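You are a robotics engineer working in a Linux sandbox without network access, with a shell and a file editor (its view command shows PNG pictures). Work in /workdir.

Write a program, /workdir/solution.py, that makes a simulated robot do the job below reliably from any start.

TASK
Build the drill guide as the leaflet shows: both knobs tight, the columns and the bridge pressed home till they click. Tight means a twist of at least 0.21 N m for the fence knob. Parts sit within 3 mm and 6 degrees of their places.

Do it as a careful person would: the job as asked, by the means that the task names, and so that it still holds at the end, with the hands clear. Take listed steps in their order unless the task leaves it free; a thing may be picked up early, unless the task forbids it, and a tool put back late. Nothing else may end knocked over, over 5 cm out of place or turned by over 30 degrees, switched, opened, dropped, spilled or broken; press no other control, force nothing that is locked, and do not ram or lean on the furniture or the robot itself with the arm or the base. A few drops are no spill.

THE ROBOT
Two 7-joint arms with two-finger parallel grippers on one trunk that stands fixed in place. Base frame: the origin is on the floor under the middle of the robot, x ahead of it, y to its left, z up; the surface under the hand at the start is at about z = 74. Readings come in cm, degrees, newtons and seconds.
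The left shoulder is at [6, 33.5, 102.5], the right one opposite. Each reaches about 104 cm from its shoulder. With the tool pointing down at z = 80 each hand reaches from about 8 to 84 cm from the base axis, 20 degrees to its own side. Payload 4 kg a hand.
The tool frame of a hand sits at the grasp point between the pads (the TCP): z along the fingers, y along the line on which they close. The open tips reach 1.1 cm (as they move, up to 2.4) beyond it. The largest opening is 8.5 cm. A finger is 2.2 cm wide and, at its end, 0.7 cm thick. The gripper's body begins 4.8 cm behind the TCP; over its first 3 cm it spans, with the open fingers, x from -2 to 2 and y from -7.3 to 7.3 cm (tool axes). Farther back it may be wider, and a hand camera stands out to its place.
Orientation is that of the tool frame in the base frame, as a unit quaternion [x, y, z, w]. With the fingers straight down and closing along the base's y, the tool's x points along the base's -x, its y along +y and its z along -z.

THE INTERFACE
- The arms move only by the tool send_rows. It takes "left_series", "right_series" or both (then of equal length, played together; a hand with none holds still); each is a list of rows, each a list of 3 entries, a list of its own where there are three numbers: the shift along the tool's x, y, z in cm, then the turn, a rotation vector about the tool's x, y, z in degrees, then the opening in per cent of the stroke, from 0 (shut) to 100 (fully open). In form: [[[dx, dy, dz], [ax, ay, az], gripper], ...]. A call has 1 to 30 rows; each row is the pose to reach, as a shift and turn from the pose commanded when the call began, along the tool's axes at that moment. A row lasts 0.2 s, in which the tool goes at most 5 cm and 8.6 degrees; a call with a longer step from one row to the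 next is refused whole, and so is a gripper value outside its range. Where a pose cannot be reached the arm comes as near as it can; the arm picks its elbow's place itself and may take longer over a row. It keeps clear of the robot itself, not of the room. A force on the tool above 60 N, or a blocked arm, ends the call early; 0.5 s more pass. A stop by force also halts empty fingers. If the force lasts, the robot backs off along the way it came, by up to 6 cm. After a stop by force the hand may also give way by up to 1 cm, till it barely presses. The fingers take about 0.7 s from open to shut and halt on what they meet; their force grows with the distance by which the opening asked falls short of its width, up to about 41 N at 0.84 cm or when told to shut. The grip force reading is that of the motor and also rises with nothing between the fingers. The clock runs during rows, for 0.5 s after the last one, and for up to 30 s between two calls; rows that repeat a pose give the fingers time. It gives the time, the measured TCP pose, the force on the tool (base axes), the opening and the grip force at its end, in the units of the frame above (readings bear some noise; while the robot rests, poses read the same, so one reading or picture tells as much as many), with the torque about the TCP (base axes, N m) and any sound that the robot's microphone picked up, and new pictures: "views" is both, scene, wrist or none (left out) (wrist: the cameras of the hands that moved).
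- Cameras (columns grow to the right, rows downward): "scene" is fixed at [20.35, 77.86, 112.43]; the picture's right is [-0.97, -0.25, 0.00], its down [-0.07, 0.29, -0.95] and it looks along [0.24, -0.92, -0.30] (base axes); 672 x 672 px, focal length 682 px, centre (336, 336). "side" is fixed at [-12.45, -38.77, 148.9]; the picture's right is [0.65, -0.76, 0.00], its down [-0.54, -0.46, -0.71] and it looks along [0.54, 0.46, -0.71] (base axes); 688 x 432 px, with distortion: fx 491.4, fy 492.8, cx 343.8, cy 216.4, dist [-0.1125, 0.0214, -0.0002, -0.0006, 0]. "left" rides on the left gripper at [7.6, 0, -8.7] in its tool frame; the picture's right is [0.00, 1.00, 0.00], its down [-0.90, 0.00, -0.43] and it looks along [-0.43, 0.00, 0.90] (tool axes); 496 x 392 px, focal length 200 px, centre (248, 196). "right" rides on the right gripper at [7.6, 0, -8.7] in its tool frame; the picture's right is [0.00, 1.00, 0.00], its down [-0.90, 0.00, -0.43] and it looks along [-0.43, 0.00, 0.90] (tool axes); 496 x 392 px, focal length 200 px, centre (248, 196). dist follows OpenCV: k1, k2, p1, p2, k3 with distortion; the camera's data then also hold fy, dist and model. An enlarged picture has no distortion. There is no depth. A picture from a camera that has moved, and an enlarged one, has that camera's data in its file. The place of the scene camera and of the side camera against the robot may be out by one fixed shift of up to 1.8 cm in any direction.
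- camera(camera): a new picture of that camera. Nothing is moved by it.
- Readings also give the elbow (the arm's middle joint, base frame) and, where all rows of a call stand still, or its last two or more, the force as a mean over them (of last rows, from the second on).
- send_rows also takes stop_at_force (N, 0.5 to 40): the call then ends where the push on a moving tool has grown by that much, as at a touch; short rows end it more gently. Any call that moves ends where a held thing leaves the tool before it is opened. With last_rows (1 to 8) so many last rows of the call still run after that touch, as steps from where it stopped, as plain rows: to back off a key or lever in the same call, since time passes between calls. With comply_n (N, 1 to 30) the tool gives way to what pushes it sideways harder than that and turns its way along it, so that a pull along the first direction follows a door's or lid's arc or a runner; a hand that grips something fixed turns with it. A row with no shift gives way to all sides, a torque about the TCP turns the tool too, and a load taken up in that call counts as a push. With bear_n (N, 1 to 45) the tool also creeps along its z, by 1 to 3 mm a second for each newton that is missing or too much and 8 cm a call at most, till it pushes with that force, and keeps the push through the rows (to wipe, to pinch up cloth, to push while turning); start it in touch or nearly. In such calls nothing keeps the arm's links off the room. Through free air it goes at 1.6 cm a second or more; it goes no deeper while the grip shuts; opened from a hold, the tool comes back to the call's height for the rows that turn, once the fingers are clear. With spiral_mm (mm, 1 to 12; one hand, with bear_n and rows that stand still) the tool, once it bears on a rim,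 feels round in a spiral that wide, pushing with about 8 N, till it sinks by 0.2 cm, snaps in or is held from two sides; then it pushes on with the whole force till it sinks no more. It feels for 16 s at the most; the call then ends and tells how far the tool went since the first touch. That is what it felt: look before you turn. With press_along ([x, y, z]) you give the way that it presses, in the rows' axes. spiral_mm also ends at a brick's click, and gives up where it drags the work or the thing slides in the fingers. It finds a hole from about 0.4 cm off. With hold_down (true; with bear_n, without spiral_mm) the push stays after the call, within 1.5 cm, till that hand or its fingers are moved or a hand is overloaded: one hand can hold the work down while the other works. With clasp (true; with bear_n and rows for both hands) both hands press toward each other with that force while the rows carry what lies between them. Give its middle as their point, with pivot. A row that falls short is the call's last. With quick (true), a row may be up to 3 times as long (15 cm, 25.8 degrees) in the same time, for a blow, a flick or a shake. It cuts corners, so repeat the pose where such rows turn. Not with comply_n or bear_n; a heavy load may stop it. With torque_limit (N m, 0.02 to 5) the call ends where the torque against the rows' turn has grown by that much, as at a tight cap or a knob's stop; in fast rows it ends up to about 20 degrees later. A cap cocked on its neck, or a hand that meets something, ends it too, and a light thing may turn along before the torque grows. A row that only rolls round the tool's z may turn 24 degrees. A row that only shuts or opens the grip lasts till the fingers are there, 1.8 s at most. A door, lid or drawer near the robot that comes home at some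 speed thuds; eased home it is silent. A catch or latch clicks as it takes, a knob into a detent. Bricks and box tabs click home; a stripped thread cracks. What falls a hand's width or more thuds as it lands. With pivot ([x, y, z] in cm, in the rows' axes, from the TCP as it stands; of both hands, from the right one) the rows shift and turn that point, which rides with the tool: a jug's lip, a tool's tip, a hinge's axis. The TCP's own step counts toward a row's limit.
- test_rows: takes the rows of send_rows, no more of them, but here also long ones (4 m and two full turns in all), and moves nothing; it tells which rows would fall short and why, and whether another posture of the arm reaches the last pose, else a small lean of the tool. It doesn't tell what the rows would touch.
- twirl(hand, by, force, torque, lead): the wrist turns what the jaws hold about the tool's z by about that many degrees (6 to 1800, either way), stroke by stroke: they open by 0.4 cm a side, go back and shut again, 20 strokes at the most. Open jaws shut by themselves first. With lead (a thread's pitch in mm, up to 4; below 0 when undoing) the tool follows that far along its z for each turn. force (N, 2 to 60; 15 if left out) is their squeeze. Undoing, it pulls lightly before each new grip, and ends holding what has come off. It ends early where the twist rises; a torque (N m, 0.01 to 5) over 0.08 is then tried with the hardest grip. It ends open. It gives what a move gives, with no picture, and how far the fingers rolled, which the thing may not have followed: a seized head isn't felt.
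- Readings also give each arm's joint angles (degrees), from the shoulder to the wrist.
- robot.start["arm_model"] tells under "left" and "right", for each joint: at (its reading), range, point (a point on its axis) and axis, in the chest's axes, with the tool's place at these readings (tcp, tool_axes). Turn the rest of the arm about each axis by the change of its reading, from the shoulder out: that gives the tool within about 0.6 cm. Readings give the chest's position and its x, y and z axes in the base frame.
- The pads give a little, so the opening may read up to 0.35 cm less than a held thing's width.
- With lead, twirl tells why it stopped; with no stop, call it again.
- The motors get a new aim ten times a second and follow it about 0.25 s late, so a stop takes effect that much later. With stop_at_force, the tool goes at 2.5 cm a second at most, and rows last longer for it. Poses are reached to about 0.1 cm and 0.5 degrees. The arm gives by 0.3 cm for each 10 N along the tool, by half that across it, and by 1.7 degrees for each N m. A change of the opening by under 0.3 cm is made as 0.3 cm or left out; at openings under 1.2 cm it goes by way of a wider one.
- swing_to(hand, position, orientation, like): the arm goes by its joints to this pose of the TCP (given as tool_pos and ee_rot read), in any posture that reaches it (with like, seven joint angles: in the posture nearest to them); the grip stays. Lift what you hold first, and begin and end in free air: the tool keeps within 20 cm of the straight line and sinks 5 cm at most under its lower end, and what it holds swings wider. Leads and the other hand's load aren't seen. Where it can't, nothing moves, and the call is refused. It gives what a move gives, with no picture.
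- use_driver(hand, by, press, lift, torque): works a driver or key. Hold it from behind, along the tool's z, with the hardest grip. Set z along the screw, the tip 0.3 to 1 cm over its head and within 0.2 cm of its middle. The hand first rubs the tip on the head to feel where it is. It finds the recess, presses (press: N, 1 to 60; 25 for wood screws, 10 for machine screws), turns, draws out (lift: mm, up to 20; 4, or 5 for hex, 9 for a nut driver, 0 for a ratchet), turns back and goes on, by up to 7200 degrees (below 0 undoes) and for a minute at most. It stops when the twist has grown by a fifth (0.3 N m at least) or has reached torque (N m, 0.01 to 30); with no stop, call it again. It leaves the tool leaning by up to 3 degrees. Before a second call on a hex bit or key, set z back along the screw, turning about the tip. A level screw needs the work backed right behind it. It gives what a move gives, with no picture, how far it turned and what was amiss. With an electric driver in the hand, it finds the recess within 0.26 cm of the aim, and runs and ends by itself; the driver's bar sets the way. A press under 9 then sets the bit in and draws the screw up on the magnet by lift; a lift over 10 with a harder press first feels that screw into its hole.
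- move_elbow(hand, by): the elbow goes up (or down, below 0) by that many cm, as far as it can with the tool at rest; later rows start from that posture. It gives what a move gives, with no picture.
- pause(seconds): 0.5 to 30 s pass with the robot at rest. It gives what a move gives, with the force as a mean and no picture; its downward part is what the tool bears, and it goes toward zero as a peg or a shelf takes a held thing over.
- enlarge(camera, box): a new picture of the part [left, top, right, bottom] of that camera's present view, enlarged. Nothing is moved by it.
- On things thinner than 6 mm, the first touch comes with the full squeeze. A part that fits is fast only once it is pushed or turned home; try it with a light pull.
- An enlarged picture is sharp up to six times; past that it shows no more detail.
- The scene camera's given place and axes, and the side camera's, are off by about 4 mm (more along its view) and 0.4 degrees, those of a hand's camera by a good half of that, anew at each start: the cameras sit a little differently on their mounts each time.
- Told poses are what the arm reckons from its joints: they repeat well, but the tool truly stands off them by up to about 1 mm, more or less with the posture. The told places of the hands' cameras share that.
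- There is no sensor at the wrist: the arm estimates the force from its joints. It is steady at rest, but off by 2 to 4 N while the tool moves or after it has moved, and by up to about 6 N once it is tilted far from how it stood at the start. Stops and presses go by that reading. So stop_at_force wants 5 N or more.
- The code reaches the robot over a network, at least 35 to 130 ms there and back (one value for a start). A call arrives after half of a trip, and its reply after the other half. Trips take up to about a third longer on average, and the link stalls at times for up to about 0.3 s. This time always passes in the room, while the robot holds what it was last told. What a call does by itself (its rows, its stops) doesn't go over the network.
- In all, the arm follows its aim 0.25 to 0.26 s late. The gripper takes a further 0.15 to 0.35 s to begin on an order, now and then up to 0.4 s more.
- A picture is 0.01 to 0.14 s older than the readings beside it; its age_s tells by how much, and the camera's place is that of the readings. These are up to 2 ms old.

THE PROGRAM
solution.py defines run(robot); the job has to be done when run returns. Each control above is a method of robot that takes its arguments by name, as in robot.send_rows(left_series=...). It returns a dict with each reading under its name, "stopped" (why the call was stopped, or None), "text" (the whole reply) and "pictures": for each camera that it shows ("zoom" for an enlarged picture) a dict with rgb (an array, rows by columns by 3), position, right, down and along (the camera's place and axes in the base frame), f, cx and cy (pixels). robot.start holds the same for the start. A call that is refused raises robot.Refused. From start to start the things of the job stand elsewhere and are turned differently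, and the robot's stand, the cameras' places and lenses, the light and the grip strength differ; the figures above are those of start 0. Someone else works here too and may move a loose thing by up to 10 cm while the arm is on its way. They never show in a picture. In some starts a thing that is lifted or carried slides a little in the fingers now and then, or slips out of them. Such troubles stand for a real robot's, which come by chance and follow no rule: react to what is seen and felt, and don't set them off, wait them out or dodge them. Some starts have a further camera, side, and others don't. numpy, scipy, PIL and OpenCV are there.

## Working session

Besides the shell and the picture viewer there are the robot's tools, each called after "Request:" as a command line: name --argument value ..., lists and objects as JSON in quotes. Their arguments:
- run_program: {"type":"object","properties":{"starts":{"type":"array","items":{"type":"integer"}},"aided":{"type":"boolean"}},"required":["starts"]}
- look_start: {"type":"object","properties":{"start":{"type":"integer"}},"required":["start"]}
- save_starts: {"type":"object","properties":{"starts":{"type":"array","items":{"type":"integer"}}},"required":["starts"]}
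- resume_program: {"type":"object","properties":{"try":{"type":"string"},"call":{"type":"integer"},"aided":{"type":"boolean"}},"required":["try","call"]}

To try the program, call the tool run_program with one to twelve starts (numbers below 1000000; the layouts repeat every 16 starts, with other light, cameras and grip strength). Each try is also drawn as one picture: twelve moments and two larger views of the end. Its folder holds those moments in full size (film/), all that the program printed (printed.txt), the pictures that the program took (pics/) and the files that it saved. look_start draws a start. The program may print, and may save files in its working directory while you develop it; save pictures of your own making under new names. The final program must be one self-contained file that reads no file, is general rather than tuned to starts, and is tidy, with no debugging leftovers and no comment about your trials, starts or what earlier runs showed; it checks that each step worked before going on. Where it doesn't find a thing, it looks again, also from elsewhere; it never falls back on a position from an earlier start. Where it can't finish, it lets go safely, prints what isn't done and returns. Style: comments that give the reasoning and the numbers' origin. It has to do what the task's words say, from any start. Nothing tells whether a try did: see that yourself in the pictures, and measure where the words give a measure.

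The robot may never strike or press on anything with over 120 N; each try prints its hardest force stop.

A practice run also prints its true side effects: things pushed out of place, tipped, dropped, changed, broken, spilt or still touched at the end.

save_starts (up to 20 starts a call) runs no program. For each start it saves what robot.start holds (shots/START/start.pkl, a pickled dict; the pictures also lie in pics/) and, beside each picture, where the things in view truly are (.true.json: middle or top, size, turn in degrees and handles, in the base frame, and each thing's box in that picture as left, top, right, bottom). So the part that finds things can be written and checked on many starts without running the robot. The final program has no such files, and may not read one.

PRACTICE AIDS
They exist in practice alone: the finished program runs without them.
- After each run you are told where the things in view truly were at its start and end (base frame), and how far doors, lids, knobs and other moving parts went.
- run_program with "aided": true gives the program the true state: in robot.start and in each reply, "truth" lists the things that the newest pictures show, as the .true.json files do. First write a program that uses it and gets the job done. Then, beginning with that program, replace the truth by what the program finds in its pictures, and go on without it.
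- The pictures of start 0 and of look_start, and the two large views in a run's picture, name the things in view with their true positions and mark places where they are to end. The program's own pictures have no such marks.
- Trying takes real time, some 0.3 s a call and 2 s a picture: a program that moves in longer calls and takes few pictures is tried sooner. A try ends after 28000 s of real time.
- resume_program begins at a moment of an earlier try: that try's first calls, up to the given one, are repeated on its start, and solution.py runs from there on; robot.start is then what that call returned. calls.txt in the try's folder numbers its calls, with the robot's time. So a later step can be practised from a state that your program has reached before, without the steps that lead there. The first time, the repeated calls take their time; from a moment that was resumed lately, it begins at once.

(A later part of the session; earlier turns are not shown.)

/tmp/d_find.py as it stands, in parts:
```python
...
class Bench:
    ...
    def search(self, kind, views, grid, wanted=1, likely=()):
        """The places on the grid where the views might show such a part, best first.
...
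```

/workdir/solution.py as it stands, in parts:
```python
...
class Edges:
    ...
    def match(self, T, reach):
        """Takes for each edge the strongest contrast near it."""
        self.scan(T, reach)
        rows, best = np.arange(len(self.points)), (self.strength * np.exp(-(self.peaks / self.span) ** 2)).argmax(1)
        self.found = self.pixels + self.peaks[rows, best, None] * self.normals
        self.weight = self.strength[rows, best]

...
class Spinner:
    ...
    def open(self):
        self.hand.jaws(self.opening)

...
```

View /workdir/runs/035_start200/film.png

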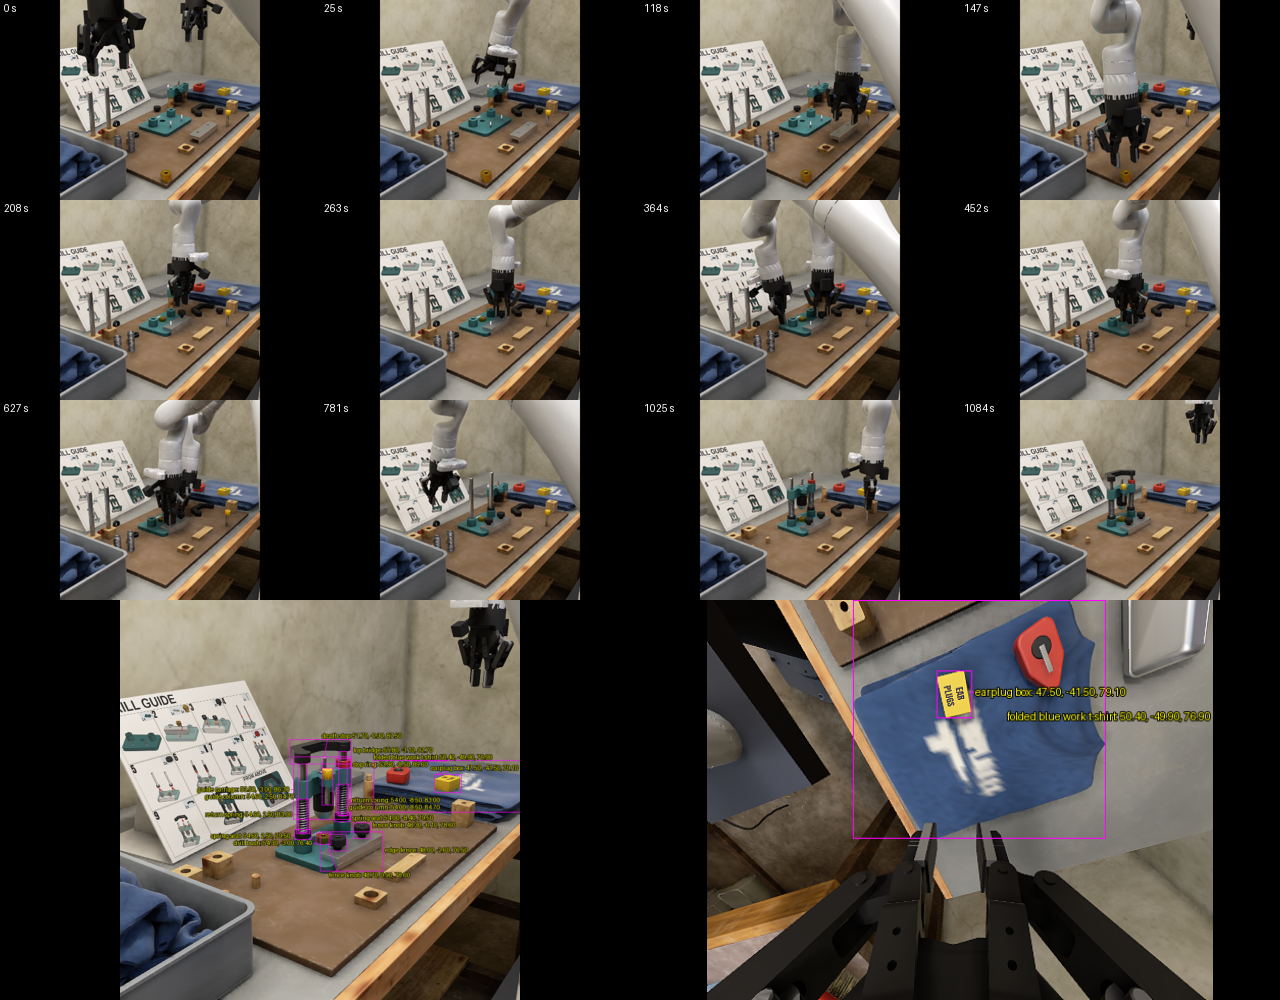

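```bash
cd /workdir/runs/035_start200; ls; ls film | head -20; ls pics | wc -l; ls pics | tail -4; tail -3 calls.txt; df -h /workdir | tail -1
```

```text
calls.txt
film
film.png
pics
printed.txt
solution.py
00_0s.png
01_25s.png
02_118s.png
03_147s.png
04_208s.png
05_263s.png
06_364s.png
07_452s.png
08_627s.png
09_781s.png
10_1025s.png
11_1084s.png
238
655_zoom.json
655_zoom.png
666_zoom.json
666_zoom.png
615 1079.1 s send_rows
616 1079.2 s enlarge
617 1084.2 s send_rows
/dev/vda        252G   13G   69G  17% /
```

Request:
run_program --starts '[224,226,228,231,233,234]' --aided false

```text
start 224: the program ran to its end; ended at 1702 s after 924 calls; force stops 0; side effects: none; picture: runs/036_start224/film.png
truly, at the start (base frame, cm): drill bush middle [26.0, 14.0, 76.3], turned -54.0 degrees; edge fence middle [29.5, -6.4, 76.5], turned 81.0 degrees; spring seat middle [54.7, 11.1, 75.7], turned 157.0 degrees; return spring middle [43.5, 22.0, 78.2], turned -90.0 degrees; spring seat middle [32.5, 12.8, 75.7], turned -161.0 degrees; return spring middle [43.5, 15.5, 78.2], turned -90.0 degrees; guide carriage middle [51.3, -20.6, 80.6], turned -132.0 degrees; depth stop middle [24.0, -29.2, 78.2], turned -76.0 degrees; stop ring middle [41.3, 26.8, 75.3], turned -107.0 degrees; fence knob middle [32.8, -17.4, 76.2], turned 13.0 degrees; guide column middle [51.5, 22.0, 83.5], turned 90.0 degrees; fence knob middle [23.3, -4.2, 76.2], turned 46.0 degrees; guide column middle [51.5, 15.5, 83.5], turned 90.0 degrees; top bridge middle [38.8, -23.0, 76.0], turned -90.0 degrees; blue work t-shirt middle [44.9, 40.7, 79.0], its own corners (two of the hem, then the upper outer ends) [[40.6, 30.8, 74.6], [42.4, 34.0, 74.5], [48.9, 31.0, 77.4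], [47.4, 31.0, 74.8]], the middle of its top edge [47.0, 46.6, 82.2], 12% lying open; guide base middle [42.5, -3.0, 77.1], turned -90.0 degrees
truly, at the end (base frame, cm): drill bush middle [44.1, -3.0, 76.4], turned 43.0 degrees; edge fence middle [37.7, -2.7, 76.5], turned -92.0 degrees; spring seat middle [43.9, -8.5, 79.5], turned -100.0 degrees; return spring middle [43.9, -8.4, 83.0], turned 173.0 degrees; spring seat middle [44.2, 2.5, 79.5], turned 144.0 degrees; return spring middle [44.3, 2.6, 83.0], turned -172.0 degrees; guide carriage middle [43.2, -2.9, 86.3], turned -92.0 degrees; depth stop middle [41.4, -0.3, 87.5], turned 77.0 degrees; stop ring middle [43.9, -8.5, 89.6], turned 162.0 degrees; fence knob middle [38.2, -6.3, 78.6], turned -69.0 degrees; guide column middle [44.2, 2.6, 84.7], turned -65.0 degrees; fence knob middle [38.4, 0.7, 78.6], turned -129.0 degrees; guide column middle [43.9, -8.4, 84.7], turned -67.0 degrees; top bridge middle [45.5, -3.0, 92.7], turned -92.0 degrees; blue work t-shirt middle [44.9, 40.7, 79.0], its own corners (two of the hem, then the upper outer ends) [[40.6, 30.8, 74.6], [42.4, 34.0, 74.5], [48.9, 31.0, 77.4], [47.4, 31.0, 74.8]], the middle of its top edge [47.0, 46.6, 82.2], 12% lying open; chalk reel middle [49.5, -41.6, 79.4], turned -78.0 degrees
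fence: in place
bush: in place
knob: tight at about 0.47 N m
knob: tight at about 0.47 N m
column: clicked home
column: clicked home
spring seat: in place
spring seat: in place
spring: the spring has left the fingers
spring: in place
spring: in place
carriage: in place
stop ring: the stop ring is no longer where it was seen
stop ring: in place
depth stop: in place
bridge: clicked home
The drill guide is built.

start 226: the program ran to its end; ended at 1031 s after 601 calls; force stops 0; side effects: none; picture: runs/036_start226/film.png
truly, at the start (base frame, cm): drill bush middle [32.0, 6.6, 76.3], turned -147.0 degrees; edge fence middle [27.6, -3.0, 76.5], turned -90.0 degrees; spring seat middle [47.8, 23.6, 75.7], turned -172.0 degrees; return spring middle [39.5, 22.0, 78.2], turned -113.0 degrees; spring seat middle [56.5, 4.7, 75.2], turned 176.0 degrees; return spring middle [41.7, 14.4, 78.2], turned -88.0 degrees; guide carriage middle [49.1, -23.0, 81.0], turned -90.0 degrees; depth stop middle [23.1, -5.8, 78.2], turned -135.0 degrees; stop ring middle [23.8, 21.1, 75.8], turned -59.0 degrees; fence knob middle [31.0, -13.4, 76.2], turned 166.0 degrees; guide column middle [51.5, 22.0, 83.5], turned 90.0 degrees; fence knob middle [31.8, -22.9, 76.2], turned -35.0 degrees; guide column middle [51.5, 15.5, 83.5], turned 90.0 degrees; top bridge middle [38.8, -23.0, 76.0], turned -90.0 degrees; blue work t-shirt middle [44.9, 40.7, 79.0], its own corners (two of the hem, then the upper outer ends) [[40.6, 30.8, 74.6], [42.4, 34.0, 74.5], [48.9, 31.0, 77.4], [47.4, 31.0, 74.8]], the middle of its top edge [47.0, 46.6, 82.2], 12% lying open; guide base middle [42.5, -3.0, 77.1], turned -90.0 degrees
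truly, at the end (base frame, cm): drill bush middle [44.2, -3.1, 76.4], turned -141.0 degrees; edge fence middle [37.9, -2.9, 76.5], turned -91.0 degrees; spring seat middle [44.3, 2.5, 79.5], turned 161.0 degrees; return spring middle [44.4, 2.4, 83.0], turned -176.0 degrees; spring seat middle [44.1, -8.6, 79.5], turned -180.0 degrees; return spring middle [44.0, -8.5, 83.0], turned 86.0 degrees; guide carriage middle [43.4, -3.0, 86.3], turned -91.0 degrees; depth stop middle [41.4, -0.4, 87.5], turned 19.0 degrees; stop ring middle [44.1, -8.5, 89.6], turned 154.0 degrees; fence knob middle [38.4, -6.4, 78.6], turned -156.0 degrees; guide column middle [44.3, 2.5, 84.7], turned -60.0 degrees; fence knob middle [38.5, 0.6, 78.6], turned -65.0 degrees; guide column middle [44.1, -8.5, 84.7], turned -64.0 degrees; top bridge middle [45.7, -3.1, 92.7], turned -91.0 degrees; chalk reel middle [49.5, -41.6, 79.4], turned -78.0 degrees; blue work t-shirt middle [44.9, 40.7, 79.0], its own corners (two of the hem, then the upper outer ends) [[40.6, 30.8, 74.6], [42.4, 34.0, 74.5], [48.9, 31.0, 77.4], [47.4, 31.0, 74.8]], the middle of its top edge [47.0, 46.6, 82.2], 12% lying open
fence: in place
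bush: in place
knob: tight at about 0.51 N m
knob: tight at about 0.44 N m
column: clicked home
column: clicked home
spring seat: in place
spring seat: in place
spring: in place
spring: in place
carriage: in place
stop ring: in place
depth stop: in place
bridge: clicked home
The drill guide is built.

start 228: the program ran to its end; ended at 990 s after 588 calls; force stops 0; side effects: none; picture: runs/036_start228/film.png
truly, at the start (base frame, cm): drill bush middle [40.2, 11.9, 76.3], turned -128.0 degrees; edge fence middle [34.2, 7.7, 75.8], turned 91.0 degrees; spring seat middle [47.1, 35.3, 75.7], turned -23.0 degrees; return spring middle [55.9, 33.7, 78.2], turned 63.0 degrees; spring seat middle [49.0, 22.0, 75.7], turned 137.0 degrees; return spring middle [49.5, 30.2, 78.2], turned 68.0 degrees; guide carriage middle [65.6, -14.6, 80.6], turned 109.0 degrees; depth stop middle [35.6, -1.6, 78.2], turned -64.0 degrees; stop ring middle [41.6, 21.7, 75.8], turned 12.0 degrees; fence knob middle [33.6, -9.3, 76.2], turned -165.0 degrees; guide column middle [61.5, 32.0, 83.5], turned 90.0 degrees; fence knob middle [57.3, -17.9, 76.2], turned -170.0 degrees; guide column middle [61.5, 25.5, 83.5], turned 90.0 degrees; top bridge middle [48.8, -13.0, 76.0], turned -90.0 degrees; blue work t-shirt middle [54.9, 50.6, 79.0], its own corners (two of the hem, then the upper outer ends) [[50.6, 40.8, 74.6], [52.5, 44.0, 74.5], [58.9, 41.0, 77.4], [57.4, 41.0, 74.8]], the middle of its top edge [57.0, 56.5, 82.2], 12% lying open; guide parts board middle [49.0, 7.0, 78.0], turned -90.0 degrees
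truly, at the end (base frame, cm): drill bush middle [54.3, 7.0, 76.4], turned 57.0 degrees; edge fence middle [48.0, 7.3, 76.5], turned -92.0 degrees; spring seat middle [54.5, 12.6, 79.5], turned 74.0 degrees; return spring middle [54.5, 12.6, 83.0], turned -76.0 degrees; spring seat middle [54.0, 1.6, 79.5], turned 70.0 degrees; return spring middle [54.1, 1.6, 83.0], turned -70.0 degrees; guide carriage middle [53.4, 7.1, 86.3], turned -92.0 degrees; depth stop middle [51.6, 9.7, 87.5], turned -128.0 degrees; stop ring middle [54.1, 1.6, 89.6], turned 114.0 degrees; fence knob middle [48.3, 3.8, 78.6], turned 107.0 degrees; guide column middle [54.4, 12.6, 84.7], turned -58.0 degrees; fence knob middle [48.6, 10.8, 78.6], turned -116.0 degrees; guide column middle [54.1, 1.6, 84.7], turned -49.0 degrees; top bridge middle [55.7, 7.0, 92.7], turned -92.0 degrees; blue work t-shirt middle [54.9, 50.6, 79.0], its own corners (two of the hem, then the upper outer ends) [[50.6, 40.8, 74.6], [52.5, 44.0, 74.5], [58.9, 41.0, 77.4], [57.4, 41.0, 74.8]], the middle of its top edge [57.0, 56.5, 82.2], 12% lying open; grey laundry tub middle [55.5, 51.0, 78.2], turned -90.0 degrees
fence: in place
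bush: in place
knob: tight at about 0.54 N m
knob: tight at about 0.55 N m
column: clicked home
column: clicked home
spring seat: in place
spring seat: in place
spring: in place
spring: in place
carriage: in place
stop ring: in place
depth stop: in place
bridge: clicked home
The drill guide is built.

start 231: the program ran to its end; ended at 1188 s after 664 calls; force stops 0; side effects: none; picture: runs/036_start231/film.png
truly, at the start (base frame, cm): drill bush middle [57.7, 22.7, 75.2], turned 168.0 degrees; edge fence middle [35.2, 2.6, 76.5], turned 91.0 degrees; spring seat middle [56.9, -3.3, 75.7], turned 11.0 degrees; return spring middle [49.2, 15.3, 78.2], turned 31.0 degrees; spring seat middle [34.5, 20.5, 75.7], turned 9.0 degrees; return spring middle [44.8, 10.1, 78.2], turned -80.0 degrees; guide carriage middle [60.3, -14.2, 80.6], turned 82.0 degrees; depth stop middle [28.9, -29.8, 78.2], turned -72.0 degrees; stop ring middle [29.2, 8.9, 75.8], turned -142.0 degrees; fence knob middle [51.3, -21.3, 76.2], turned -31.0 degrees; guide column middle [56.5, 17.0, 83.5], turned 90.0 degrees; fence knob middle [36.6, -24.4, 76.2], turned -12.0 degrees; guide column middle [56.5, 10.5, 83.5], turned 90.0 degrees; top bridge middle [43.9, -28.9, 76.0], turned -90.0 degrees; blue work t-shirt middle [49.9, 35.7, 79.0], its own corners (two of the hem, then the upper outer ends) [[45.6, 25.8, 74.6], [47.5, 29.0, 74.5], [53.9, 26.0, 77.5], [52.4, 26.1, 74.8]], the middle of its top edge [52.0, 41.6, 82.2], 12% lying open; grey laundry tub middle [50.5, 36.1, 78.2], turned -90.0 degrees
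truly, at the end (base frame, cm): drill bush middle [49.2, -8.2, 76.4], turned 4.0 degrees; edge fence middle [42.9, -8.2, 76.5], turned -91.0 degrees; spring seat middle [49.1, -13.7, 79.5], turned -47.0 degrees; return spring middle [49.2, -2.7, 83.0], turned -115.0 degrees; spring seat middle [49.3, -2.8, 79.5], turned 147.0 degrees; return spring middle [49.2, -13.8, 83.0], turned -105.0 degrees; guide carriage middle [48.3, -8.2, 86.3], turned -90.0 degrees; depth stop middle [46.4, -5.7, 87.5], turned -113.0 degrees; stop ring middle [49.1, -13.7, 89.6], turned 67.0 degrees; fence knob middle [43.4, -11.7, 78.6], turned -105.0 degrees; guide column middle [49.3, -2.7, 84.7], turned -80.0 degrees; fence knob middle [43.5, -4.7, 78.6], turned -9.0 degrees; guide column middle [49.1, -13.7, 84.7], turned -64.0 degrees; top bridge middle [50.7, -8.3, 92.7], turned -91.0 degrees; earplug box middle [42.5, -46.5, 79.1], turned -98.0 degrees; chalk reel middle [54.5, -46.6, 79.4], turned -78.0 degrees
fence: in place
bush: the bush is no longer where it was seen
bush: in place
knob: tight at about 0.46 N m
knob: tight at about 0.52 N m
column: clicked home
column: clicked home
spring seat: in place
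spring seat: in place
spring: in place
spring: in place
carriage: in place
stop ring: in place
depth stop: in place
bridge: the bridge is no longer where it was seen
bridge: clicked home
The drill guide is built.

start 233: the program ran to its end; ended at 3781 s after 1660 calls; force stops 0; side effects: none; picture: runs/036_start233/film.png
truly, at the start (base frame, cm): drill bush middle [35.8, 31.1, 75.1], turned -92.0 degrees; edge fence middle [37.6, -3.0, 76.5], turned -90.0 degrees; spring seat middle [45.2, 25.9, 75.7], turned -27.0 degrees; return spring middle [54.2, 19.0, 78.2], turned 11.0 degrees; spring seat middle [41.6, 16.2, 75.7], turned 118.0 degrees; return spring middle [50.0, 21.1, 78.2], turned -179.0 degrees; guide carriage middle [62.9, -23.9, 80.6], turned -5.0 degrees; depth stop middle [63.3, -16.6, 78.2], turned 82.0 degrees; stop ring middle [64.1, 10.5, 75.8], turned -135.0 degrees; fence knob middle [67.1, 6.5, 75.4], turned -80.0 degrees; guide column middle [61.5, 22.0, 83.5], turned 90.0 degrees; fence knob middle [34.9, -26.0, 76.2], turned -96.0 degrees; guide column middle [61.5, 15.5, 83.5], turned 90.0 degrees; top bridge middle [48.8, -23.0, 76.0], turned -90.0 degrees; blue work t-shirt middle [54.9, 40.7, 79.0], its own corners (two of the hem, then the upper outer ends) [[50.6, 30.8, 74.6], [52.4, 34.0, 74.5], [58.9, 31.0, 77.4], [57.4, 31.0, 74.8]], the middle of its top edge [57.0, 46.6, 82.2], 12% lying open; grey laundry tub middle [55.5, 41.0, 78.2], turned -90.0 degrees
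truly, at the end (base frame, cm): drill bush middle [54.3, -3.0, 76.4], turned 112.0 degrees; edge fence middle [48.1, -2.7, 76.5], turned -93.0 degrees; spring seat middle [54.7, 2.5, 79.5], turned 58.0 degrees; return spring middle [53.9, -8.5, 83.0], turned 172.0 degrees; spring seat middle [53.9, -8.5, 79.5], turned 85.0 degrees; return spring middle [54.7, 2.4, 83.0], turned 67.0 degrees; guide carriage middle [53.5, -3.0, 86.3], turned -94.0 degrees; depth stop middle [51.0, -3.2, 77.1], turned -17.0 degrees; stop ring middle [54.0, -8.5, 89.6], turned -51.0 degrees; fence knob middle [48.3, -6.2, 78.6], turned 101.0 degrees; guide column middle [54.6, 2.5, 84.7], turned -65.0 degrees; fence knob middle [48.7, 0.8, 78.6], turned 119.0 degrees; guide column middle [53.9, -8.5, 84.7], turned -57.0 degrees; top bridge middle [48.9, -23.0, 76.0], turned -90.0 degrees; earplug box middle [47.5, -41.5, 79.1], turned -98.0 degrees; folded blue work t-shirt middle [50.4, -49.9, 76.9], turned -89.0 degrees
fence: in place
bush: in place
knob: tight at about 0.45 N m
knob: tight at about 0.53 N m
column: clicked home
column: clicked home
spring seat: in place
spring seat: in place
spring: in place
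spring: in place
carriage: the carriage is no longer where it was seen
carriage: in place
stop ring: in place
depth stop: the depth stop lies where the fingers can't get at it
depth stop: the depth stop lies where the fingers can't get at it
depth stop: no depth stop is to be seen
depth stop: no depth stop is to be seen
  the base is not to be seen
depth stop: no depth stop is to be seen
Stopped: the depth stop is not in its place. Not done: depth stop, bridge

start 234: the program ran to its end; ended at 1084 s after 627 calls; force stops 0; side effects: none; picture: runs/036_start234/film.png
truly, at the start (base frame, cm): drill bush middle [26.3, 31.1, 76.3], turned -150.0 degrees; edge fence middle [27.6, 7.0, 76.5], turned -90.0 degrees; spring seat middle [50.9, 21.3, 75.7], turned -81.0 degrees; return spring middle [39.9, 32.5, 78.2], turned 36.0 degrees; spring seat middle [35.4, 21.9, 75.7], turned -135.0 degrees; return spring middle [44.2, 29.0, 78.2], turned -175.0 degrees; guide carriage middle [49.1, -13.0, 81.0], turned -90.0 degrees; depth stop middle [32.3, -19.8, 78.2], turned 100.0 degrees; stop ring middle [36.8, 26.9, 75.8], turned 37.0 degrees; fence knob middle [22.8, -2.5, 76.2], turned 164.0 degrees; guide column middle [51.5, 32.0, 83.5], turned 90.0 degrees; fence knob middle [29.6, -5.1, 76.2], turned 0.0 degrees; guide column middle [51.5, 25.5, 83.5], turned 90.0 degrees; top bridge middle [38.8, -13.0, 76.0], turned -90.0 degrees; blue work t-shirt middle [44.9, 50.6, 79.0], its own corners (two of the hem, then the upper outer ends) [[40.6, 40.8, 74.6], [42.5, 44.0, 74.5], [48.9, 41.0, 77.4], [47.4, 41.0, 74.8]], the middle of its top edge [47.0, 56.5, 82.2], 12% lying open; grey laundry tub middle [45.5, 51.0, 78.2], turned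 -90.0 degrees
truly, at the end (base frame, cm): drill bush middle [44.2, 7.0, 76.4], turned 163.0 degrees; edge fence middle [37.9, 7.0, 76.5], turned -89.0 degrees; spring seat middle [44.1, 1.5, 79.5], turned -68.0 degrees; return spring middle [44.2, 12.5, 83.0], turned -52.0 degrees; spring seat middle [44.2, 12.5, 79.5], turned 148.0 degrees; return spring middle [44.1, 1.6, 83.0], turned 128.0 degrees; guide carriage middle [43.3, 7.0, 86.3], turned -90.0 degrees; depth stop middle [41.4, 9.5, 87.5], turned 30.0 degrees; stop ring middle [44.2, 1.5, 89.6], turned 41.0 degrees; fence knob middle [38.3, 10.5, 78.6], turned 15.0 degrees; guide column middle [44.1, 12.5, 84.7], turned -56.0 degrees; fence knob middle [38.4, 3.5, 78.6], turned 101.0 degrees; guide column middle [44.2, 1.5, 84.7], turned -58.0 degrees; top bridge middle [45.6, 7.0, 92.7], turned -90.0 degrees; blue work t-shirt middle [44.9, 50.6, 79.0], its own corners (two of the hem, then the upper outer ends) [[40.6, 40.8, 74.6], [42.5, 44.0, 74.5], [48.9, 41.0, 77.4], [47.4, 41.0, 74.8]], the middle of its top edge [47.0, 56.5, 82.2], 12% lying open; grey laundry tub middle [45.5, 51.0, 78.2], turned -90.0 degrees
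fence: in place
bush: in place
knob: tight at about 0.51 N m
knob: tight at about 0.47 N m
column: clicked home
column: clicked home
spring seat: in place
spring seat: in place
spring: in place
spring: in place
carriage: in place
stop ring: in place
depth stop: in place
bridge: clicked home
The drill guide is built.
```

```bash
cd /workdir/runs/036_start233; cp /workdir/solution.py /workdir/dev/final_036.py; ls film; python3 - <<'E'
import glob,re
L=[l.split() for l in open('calls.txt')]
P=sorted(int(re.match(r'pics/(\d+)',f)[1]) for f in glob.glob('pics/*.png'))
print(len(L),len(P),P[-5:])
print(' '.join('%s:%s%s'%(l[0],l[1],l[3][0]) for l in L[560:700]))
print([p for p in P if 590<p<760])
E
cat pics/$(ls pics | grep json | tail -1) | head -30
```

```text
00_0s.png
01_75s.png
02_206s.png
03_346s.png
04_537s.png
05_823s.png
06_1351s.png
07_1670s.png
08_2056s.png
09_2545s.png
10_3150s.png
11_3781s.png
1660 616 [1719, 1721, 1723, 1725, 1727]
561:1041.1s 562:1041.2e 563:1045.6s 564:1045.7e 565:1046.8s 566:1049.0s 567:1050.3s 568:1051.3s 569:1055.8s 570:1055.9e 571:1056.1e 572:1057.3s 573:1059.4s 574:1064.8s 575:1066.1s 576:1067.1s 577:1070.0s 578:1070.1e 579:1074.3s 580:1075.4s 581:1078.5s 582:1078.6e 583:1083.8s 584:1083.9e 585:1106.9s 586:1107.1e 587:1112.2s 588:1112.3e 589:1114.8s 590:1114.9e 591:1144.7s 592:1144.8e 593:1148.1s 594:1148.2e 595:1154.1s 596:1154.2e 597:1157.5s 598:1157.6e 599:1163.7s 600:1163.9e 601:1182.2s 602:1182.4e 603:1187.5s 604:1187.6e 605:1190.9s 606:1191.1e 607:1215.7s 608:1215.8e 609:1222.5s 610:1223.6s 611:1223.7e 612:1229.2s 613:1229.4e 614:1254.9s 615:1257.8s 616:1258.0e 617:1258.1e 618:1258.2e 619:1261.8s 620:1261.9e 621:1262.1e 622:1262.2e 623:1265.7s 624:1265.8e 625:1266.0e 626:1266.1e 627:1271.2s 628:1273.9s 629:1274.1e 630:1274.2e 631:1274.4e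 632:1277.9s 633:1278.0e 634:1278.2e 635:1278.3e 636:1281.9s 637:1282.0e 638:1282.2e 639:1282.3e 640:1315.4s 641:1315.5e 642:1322.5s 643:1324.2s 644:1324.3e 645:1339.7s 646:1339.8e 647:1346.7s 648:1348.3s 649:1348.6e 650:1350.7s 651:1350.9e 652:1371.9s 653:1372.1e 654:1378.2s 655:1378.3e 656:1397.9s 657:1398.0e 658:1403.5s 659:1403.8e 660:1422.8s 661:1422.9e 662:1429.6s 663:1432.1s 664:1432.2e 665:1444.8s 666:1445.0e 667:1451.8s 668:1453.9s 669:1454.0e 670:1456.1s 671:1456.2e 672:1476.3s 673:1476.7e 674:1481.8s 675:1481.9e 676:1484.6s 677:1484.7e 678:1489.2s 679:1489.3e 680:1502.5s 681:1502.6e 682:1508.3s 683:1508.5e 684:1530.2s 685:1530.3e 686:1535.7s 687:1535.8e 688:1556.3s 689:1556.5e 690:1563.3s 691:1564.3s 692:1564.5e 693:1579.5s 694:1579.6e 695:1584.7s 696:1584.9e 697:1587.6s 698:1587.7e 699:1591.8s 700:1592.0e
[594, 595, 602, 604, 606, 608, 614, 615, 623, 627, 629, 631, 633, 635, 638, 640, 642, 644, 646, 648, 650, 652, 655, 658, 660, 663, 664, 665, 667, 668, 669, 671, 672, 673, 676, 677, 678, 680, 681, 682, 685, 686, 687, 689, 692, 694, 697, 700, 702, 704, 706, 708, 711, 714, 716, 719, 721, 723, 725, 727, 729, 732, 734, 736, 738, 740, 743, 745, 748, 750, 752, 754, 756]
{"position": [43.61, -23.11, 91.19], "right": [0.8648, -0.5021, 0.0032], "down": [-0.3664, -0.6266, 0.6878], "along": [-0.3434, -0.596, -0.7259], "f": 439.3, "cx": 223.9, "cy": 384.7, "age_s": 0.037}
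```

View /workdir/runs/036_start233/film.png

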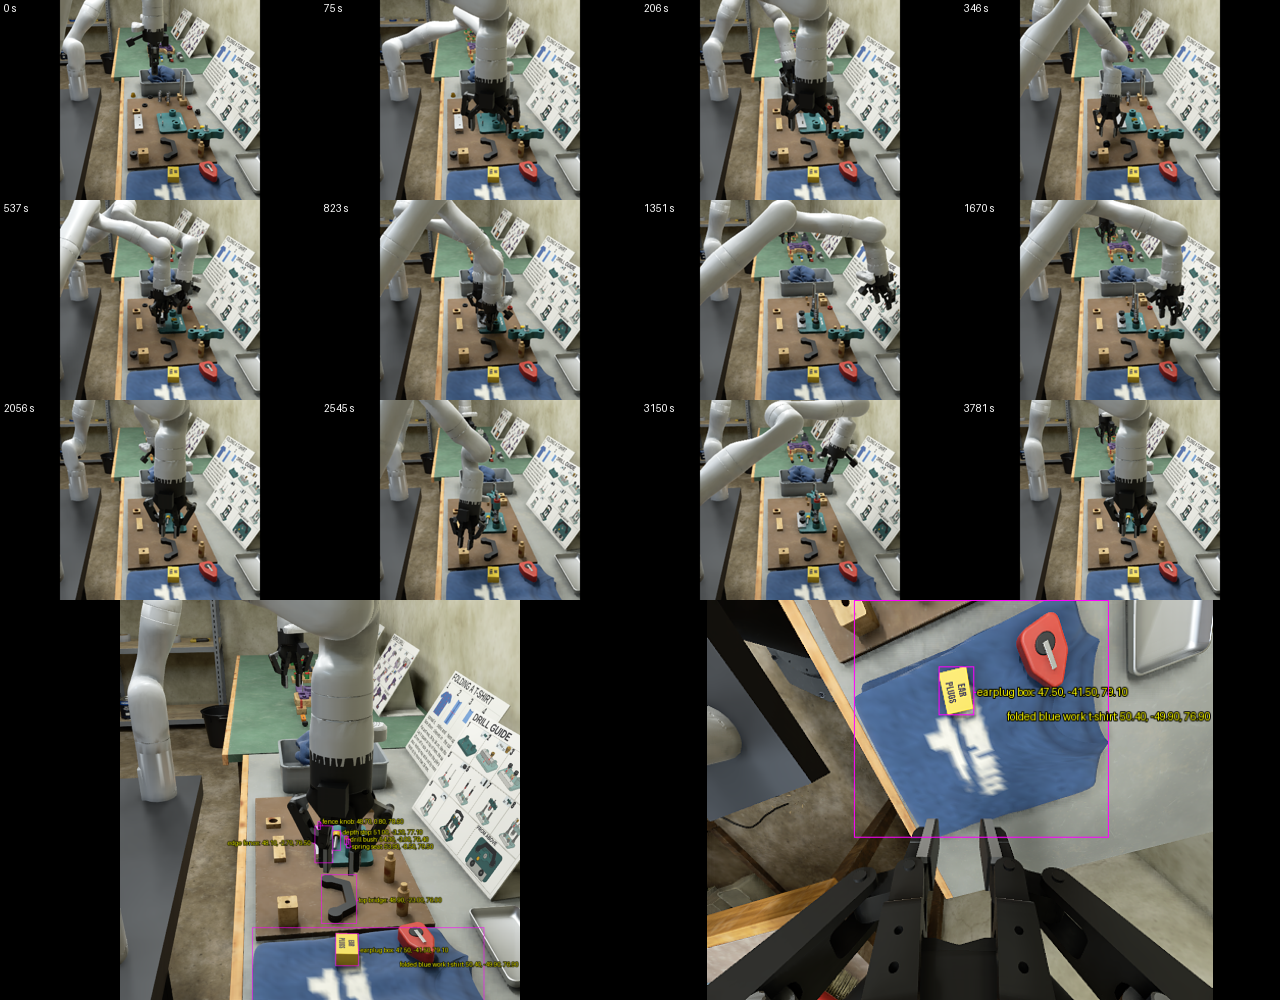

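```bash
cd /workdir/runs/036_start233; cat > /workdir/dev/t53.py <<'E'
import glob,re,sys,cv2,numpy as np
run=sys.argv[1]; a,b=int(sys.argv[2]),int(sys.argv[3]); cols=int(sys.argv[4]) if len(sys.argv)>4 else 6
L=[l.split() for l in open('/workdir/runs/%s/calls.txt'%run)]
P=sorted((int(re.search(r'pics/(\d+)',f)[1]),f) for f in glob.glob('/workdir/runs/%s/pics/*.png'%run) if 'zoom' in f)
E=[l for l in L if l[3]=='enlarge']; assert len(E)==len(P),(len(E),len(P))
ims=[]
for l,(n,f) in zip(E,P):
    if a<=int(l[0])<=b:
        im=cv2.imread(f); im=cv2.resize(im,(240,190)); cv2.putText(im,'%s %ss'%(l[0],l[1]),(3,14),0,0.45,(0,255,255),1); ims.append(im)
while len(ims)%cols: ims.append(0*ims[0])
cv2.imwrite('/tmp/v.png',np.vstack([np.hstack(ims[i:i+cols]) for i in range(0,len(ims),cols)]))
E
python3 - <<'E'
L=[l.split() for l in open('calls.txt')]
s=''.join(l[3][0] for l in L)
import re
for m in re.finditer(r's{4,}',s[540:]): print(m.start()+541,len(m[0]),L[m.start()+540][1],end=' | ')
E
python3 /workdir/dev/t53.py 036_start233 578 616 6
```

```text
544 6 1005.0 | 552 6 1018.8 | 565 5 1046.8 | 572 6 1057.3 | 736 6 1672.5 | 744 6 1689.6 | 752 8 1698.8 | 768 5 1760.6 | 775 7 1771.3 | 797 5 1814.7 | 804 12 1827.4 | 
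```

View /tmp/v.png

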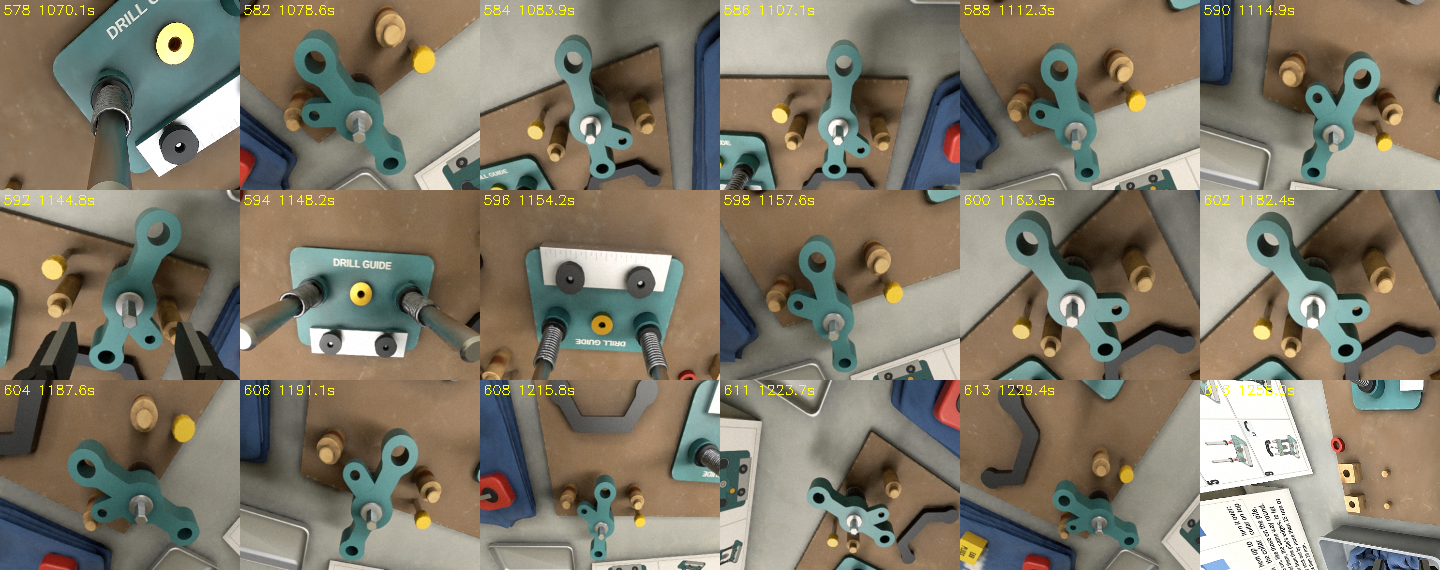

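```bash
cd /workdir; cmp solution.py dev/final_036.py && echo same; for d in runs/035_* runs/036_*; do [ -f $d/solution.py ] && (cmp -s solution.py $d/solution.py && echo "$d same" || echo "$d differs"); done; wc -l solution.py; cat runs/036_start233/printed.txt | tail -40; sed -n 780,835p runs/036_start233/calls.txt | cut -c1-220
```

```text
same
runs/035_start200 same
runs/035_start209 same
runs/035_start211 same
runs/035_start213 same
runs/035_start220 same
runs/035_start223 same
runs/036_start224 same
runs/036_start226 same
runs/036_start228 same
runs/036_start231 same
runs/036_start233 same
runs/036_start234 same
2430 solution.py
fence: in place
bush: in place
knob: tight at about 0.45 N m
knob: tight at about 0.53 N m
column: clicked home
column: clicked home
spring seat: in place
spring seat: in place
spring: in place
spring: in place
carriage: the carriage is no longer where it was seen
carriage: in place
stop ring: in place
depth stop: the depth stop lies where the fingers can't get at it
depth stop: the depth stop lies where the fingers can't get at it
depth stop: no depth stop is to be seen
depth stop: no depth stop is to be seen
  the base is not to be seen
depth stop: no depth stop is to be seen
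Stopped: the depth stop is not in its place. Not done: depth stop, bridge
780 1779.4 s send_rows
781 1781.3 s send_rows
782 1781.4 s enlarge
783 1786.6 s send_rows
784 1787.7 s send_rows
785 1791.2 s send_rows
786 1791.4 s enlarge
787 1796.5 s send_rows
788 1796.6 s enlarge
789 1799.1 s send_rows
790 1799.2 s enlarge
791 1804.3 s send_rows
792 1804.5 s enlarge
793 1807.0 s send_rows
794 1807.1 s enlarge
795 1813.4 s send_rows
796 1813.6 s enlarge
797 1814.7 s send_rows
798 1816.9 s send_rows
799 1818.5 s send_rows
800 1819.6 s send_rows
801 1824.8 s send_rows
802 1825.0 s enlarge
803 1825.1 s enlarge
804 1827.4 s send_rows
805 1829.4 s send_rows
806 1831.5 s send_rows
807 1833.0 s send_rows
808 1834.4 s send_rows
809 1835.7 s send_rows
810 1837.2 s send_rows
811 1838.4 s send_rows
812 1839.5 s send_rows
813 1841.6 s send_rows
814 1842.8 s send_rows
815 1845.8 s send_rows
816 1845.9 s enlarge
817 1847.5 s send_rows
818 1847.7 s enlarge
819 1852.8 s send_rows
820 1852.9 s enlarge
821 1856.4 s send_rows
822 1856.5 s enlarge
823 1859.3 s send_rows
824 1859.4 s enlarge
825 1864.5 s send_rows
826 1864.7 s enlarge
827 1868.3 s send_rows
828 1868.4 s enlarge
829 1871.2 s send_rows
830 1871.3 s enlarge
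831 1877.6 s send_rows
832 1877.7 s enlarge
833 1886.5 s send_rows
834 1887.7 s send_rows
835 1887.8 s enlarge
```

```bash
cd /workdir; export OMP_NUM_THREADS=1; python3 dev/t53.py 036_start233 785 830; ls -la /tmp/v.png
```

```text
-rw-r--r-- 1 agent agent 1217823 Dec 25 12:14 /tmp/v.png
```

View /tmp/v.png

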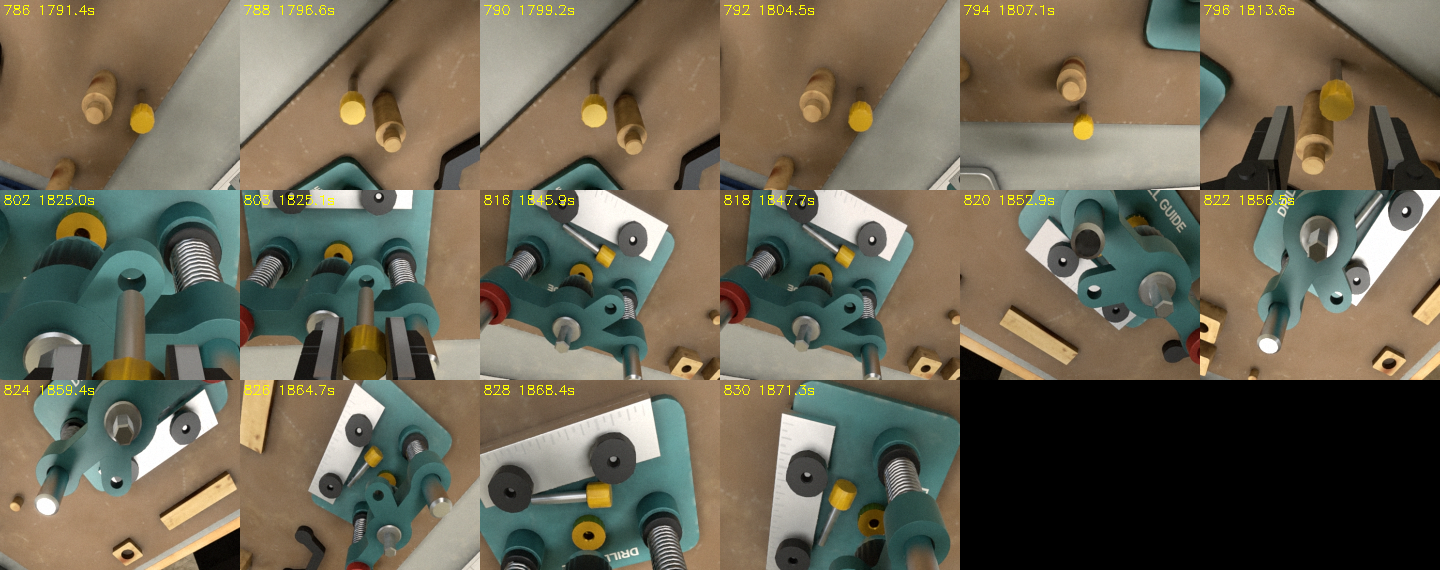

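```bash
cd /workdir; ls runs/036_start233 runs/036_start233/film; ls runs/036_start233/pics | awk -F_ '$1>=780 && $1<=860' | tr '\n' ' '; grep -n "def insert" -A110 solution.py | head -220
```

```text
runs/036_start233:
calls.txt
film
film.png
pics
printed.txt
solution.py

runs/036_start233/film:
00_0s.png
01_75s.png
02_206s.png
03_346s.png
04_537s.png
05_823s.png
06_1351s.png
07_1670s.png
08_2056s.png
09_2545s.png
10_3150s.png
11_3781s.png
781_zoom.json 781_zoom.png 783_zoom.json 783_zoom.png 788_zoom.json 788_zoom.png 795_zoom.json 795_zoom.png 796_zoom.json 796_zoom.png 803_zoom.json 803_zoom.png 804_zoom.json 804_zoom.png 813_zoom.json 813_zoom.png 816_zoom.json 816_zoom.png 818_zoom.json 818_zoom.png 821_zoom.json 821_zoom.png 827_zoom.json 827_zoom.png 828_zoom.json 828_zoom.png 836_zoom.json 836_zoom.png 840_zoom.json 840_zoom.png 842_zoom.json 842_zoom.png 844_zoom.json 844_zoom.png 846_zoom.json 846_zoom.png 848_zoom.json 848_zoom.png 850_zoom.json 850_zoom.png 856_zoom.json 856_zoom.png 857_zoom.json 857_zoom.png 2205:    def insert(self, step, plan):
2206-        """Lines the held part up over its place by picture and lowers it by feel."""
2207-        hand, bench, kind = plan.hand, self.bench, step.kind
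2208-        seat = inv(bench.base) @ plan.goal
2209-        rise, offset = step.entry - step.start[2, 3], 0 * UP
2210-
2211-        def tool_at(height):
2212-            return shifted(bench.base @ seat, offset + height * UP) @ inv(hand.held.T)
2213-
2214-        def above():
2215-            return hand.pose()[2, 3] - tool_at(0)[2, 3]
2216-
2217-        self.travel(hand, tool_at(rise + HOVER))
2218-        # The fits leave 0.5 mm of play, and the arm misses by up to 1. The picture is least sure along the
2219-        # tool's x, so further tries go that way first.
2220-        for aside in ((0, 0), (0, 0), (-0.1, 0), (0.1, 0), (0, 0.08), (0, -0.08), (-0.2, 0), (0.2, 0)):
2221-            T = hand.pose() @ hand.held.T
2222-            mouth = min(apply(bench.base, step.mouths), key=lambda p: norm(p - (hand.pose() @ CAMERA)[:3, 3]))
2223-            views = [hand.look(around([mouth, mouth + HOVER * UP], 2.4)),
2224-                     hand.look(np.vstack([around(mouth, 5), apply(T, np.vstack(kind.shape.corners()))]))]
2225-            if self.measure_hold(hand, views) < 0.15:
2226-                raise Trouble(f"the {kind.name} can't be made out in the fingers")
2227-            load = kind.shape, hand.pose() @ hand.held.T
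2228-            if not self.measure_guide(views, 0.25, 1.0, [load]):
2229-                raise Trouble("the base is no longer where it was seen")
2230-            offset = self.play_of(step, views, load) + rot_z(yaw_of(hand.aim)) @ [*aside, 0]
2231-            hand.go(tool_at(rise + 0.5))
2232-            if hand.feel(tool_at(rise - 0.5), 0.15):
2233-                # Well in, a stop means that the part rubs; it is guided there and may be pushed a little harder.
2234-                for force in (6, 8, 10):
2235-                    if (hand.feel(tool_at(plan.drop - 0.1 * (plan.drop == 0)), 0.4, force)
2236-                            or not plan.drop + 0.4 < above() < rise - 1.0):
2237-                        break
2238-            # Once it is well in, 1 cm is allowed for its having slid in the fingers; a look will tell if it sits.
2239-            if above() < max(plan.drop + 0.4, min(step.may_drop + 1.0, rise - 1.4)):
2240-                break
2241-            hand.go(shifted(hand.aim, (rise + HOVER - above()) * UP))
2242-        else:
2243-            raise Trouble(f"the {kind.name} doesn't go in")
2244-        if kind in (COLUMN, BRIDGE) and tilt_of(hand.aim) > 170:
2245-            hand.press(28)
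2246-            hand.play(leg(hand.aim, shifted(hand.aim, 0.8 * UP)))
2247-        self.let_go(hand, bench.base @ step.start)
2248-
2249-    def put_back(self, hand):
2250-        """Lays the held part down where it came from, or failing that in the open."""
2251-        skin = apply(hand.source, hand.held.kind.shape.skin()[0])
2252-        foot = np.append(skin[:, :2].mean(0), skin[:, 2].min())
2253-        for spot in [foot, *free_spots(Space(self.bench), 2.5, 3)]:
2254-            if hand.held and not hand.has_lost():
2255-                with reported():
2256-                    self.lay_down(hand, shifted(hand.source, spot - foot))
2257-
2258-    def recover(self):
2259-        """After a trouble: puts back what is still held, and notes where a lost part fell."""
2260-        for hand in self.hands:
2261-            if hand.held:
2262-                self.put_back(hand)
2263-            if hand.has_lost():
2264-                T, kind, hand.held = hand.pose() @ hand.held.T, hand.held.kind, None
2265-                fall = apply(T, kind.shape.skin()[0])[:, 2].min() - self.bench.floor.max()
2266-                self.bench.loose.append(Part(kind, shifted(T, -fall * UP)))
2267-
2268-    # -- fastening
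2269-
2270-    def hold_base(self, hand, busy):
2271-        """Presses the base down with one hand. Its own weight holds it against only about 0.3 N m."""
2272-        tool = steadying_pose(self.bench, hand, busy)
2273-        self.fly_to(hand, shifted(tool, UP), 0.0)
2274-        if hand.feel(shifted(tool, -OVERREACH * UP), 0.15):
2275-            raise Trouble("the fingers did not meet the base")
2276-        hand.press(20, hold_down=True, press_along=(-UP @ tool[:3, :3]).tolist())
2277-
2278-    def tighten(self, step):
2279-        """Runs a knob down with the hand on its side, and tightens it while the other hand holds the base."""
2280-        hand, helper = sorted(self.hands, key=lambda h: -h.side * step.seat[1, 3])
2281-        spinner = Spinner(hand, apply(self.bench.base, step.seat[:3, 3]))
2282-        self.travel(hand, spinner.at(0, -3), spinner.opening)
2283-        try:
2284-            if not hand.feel(spinner.at(0), 0.4):
2285-                raise Trouble("the fingers met something on their way to the knob")
2286-            stops = 0  # in a row; now and then one comes from the noise in the reading
2287-            while self.turned < RUN_DOWN - SHORT_STROKE:
2288-                stops = 0 if spinner.long_stroke(min(LONG_STROKE, RUN_DOWN - self.turned)) else stops + 1
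2289-                self.turned = self.turned + spinner.angle if stops < 3 else RUN_DOWN
2290-            # For the short strokes the camera, which juts out by 10 cm, is turned away from the other hand.
2291-            start = min(range(0, LONG_STROKE - SHORT_STROKE + 1, 20),
2292-                        key=lambda a: spinner.at(a + SHORT_STROKE / 2)[:2, 0] @ [0.5, helper.side])
2293-            spinner.roll(start + SHORT_STROKE)
2294-            self.hold_base(helper, [spinner.at(start + share * SHORT_STROKE) for share in (0, 0.5, 1)])
2295-            return spinner.finish(start)
2296-        finally:
2297-            spinner.open()
2298-            if not near(helper.aim, helper.rest, 2, 20):
2299-                helper.go(shifted(helper.aim, 5 * UP))
2300-                self.park(helper)
2301-            hand.go(shifted(hand.aim, 3 * UP))
2302-
2303-    def press_home(self, step, clicks):
2304-        """Presses with the shut finger tips over each column till the part has clicked."""
2305-        hand, top = self.active, step.seat[2, 3] + step.kind.height
2306-        for force, mouth in itertools.product((30, 42), step.mouths):
2307-            if self.rig.clicks > clicks:
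2308-                return
2309-            spot = apply(self.bench.base, [*mouth[:2], top + tip_of(0)])
2310-            self.travel(hand, self.upright_over(hand, spot + 1.5 * UP), 0.0)
2311-            if hand.feel(shifted(hand.aim, -(1.5 + OVERREACH) * UP), 0.15):
2312-                raise Trouble(f"the finger tips did not meet the {step.kind.name}")
2313-            hand.press(force)
2314-            hand.go(shifted(hand.aim, 5 * UP))
2315-        if self.rig.clicks == clicks:
```

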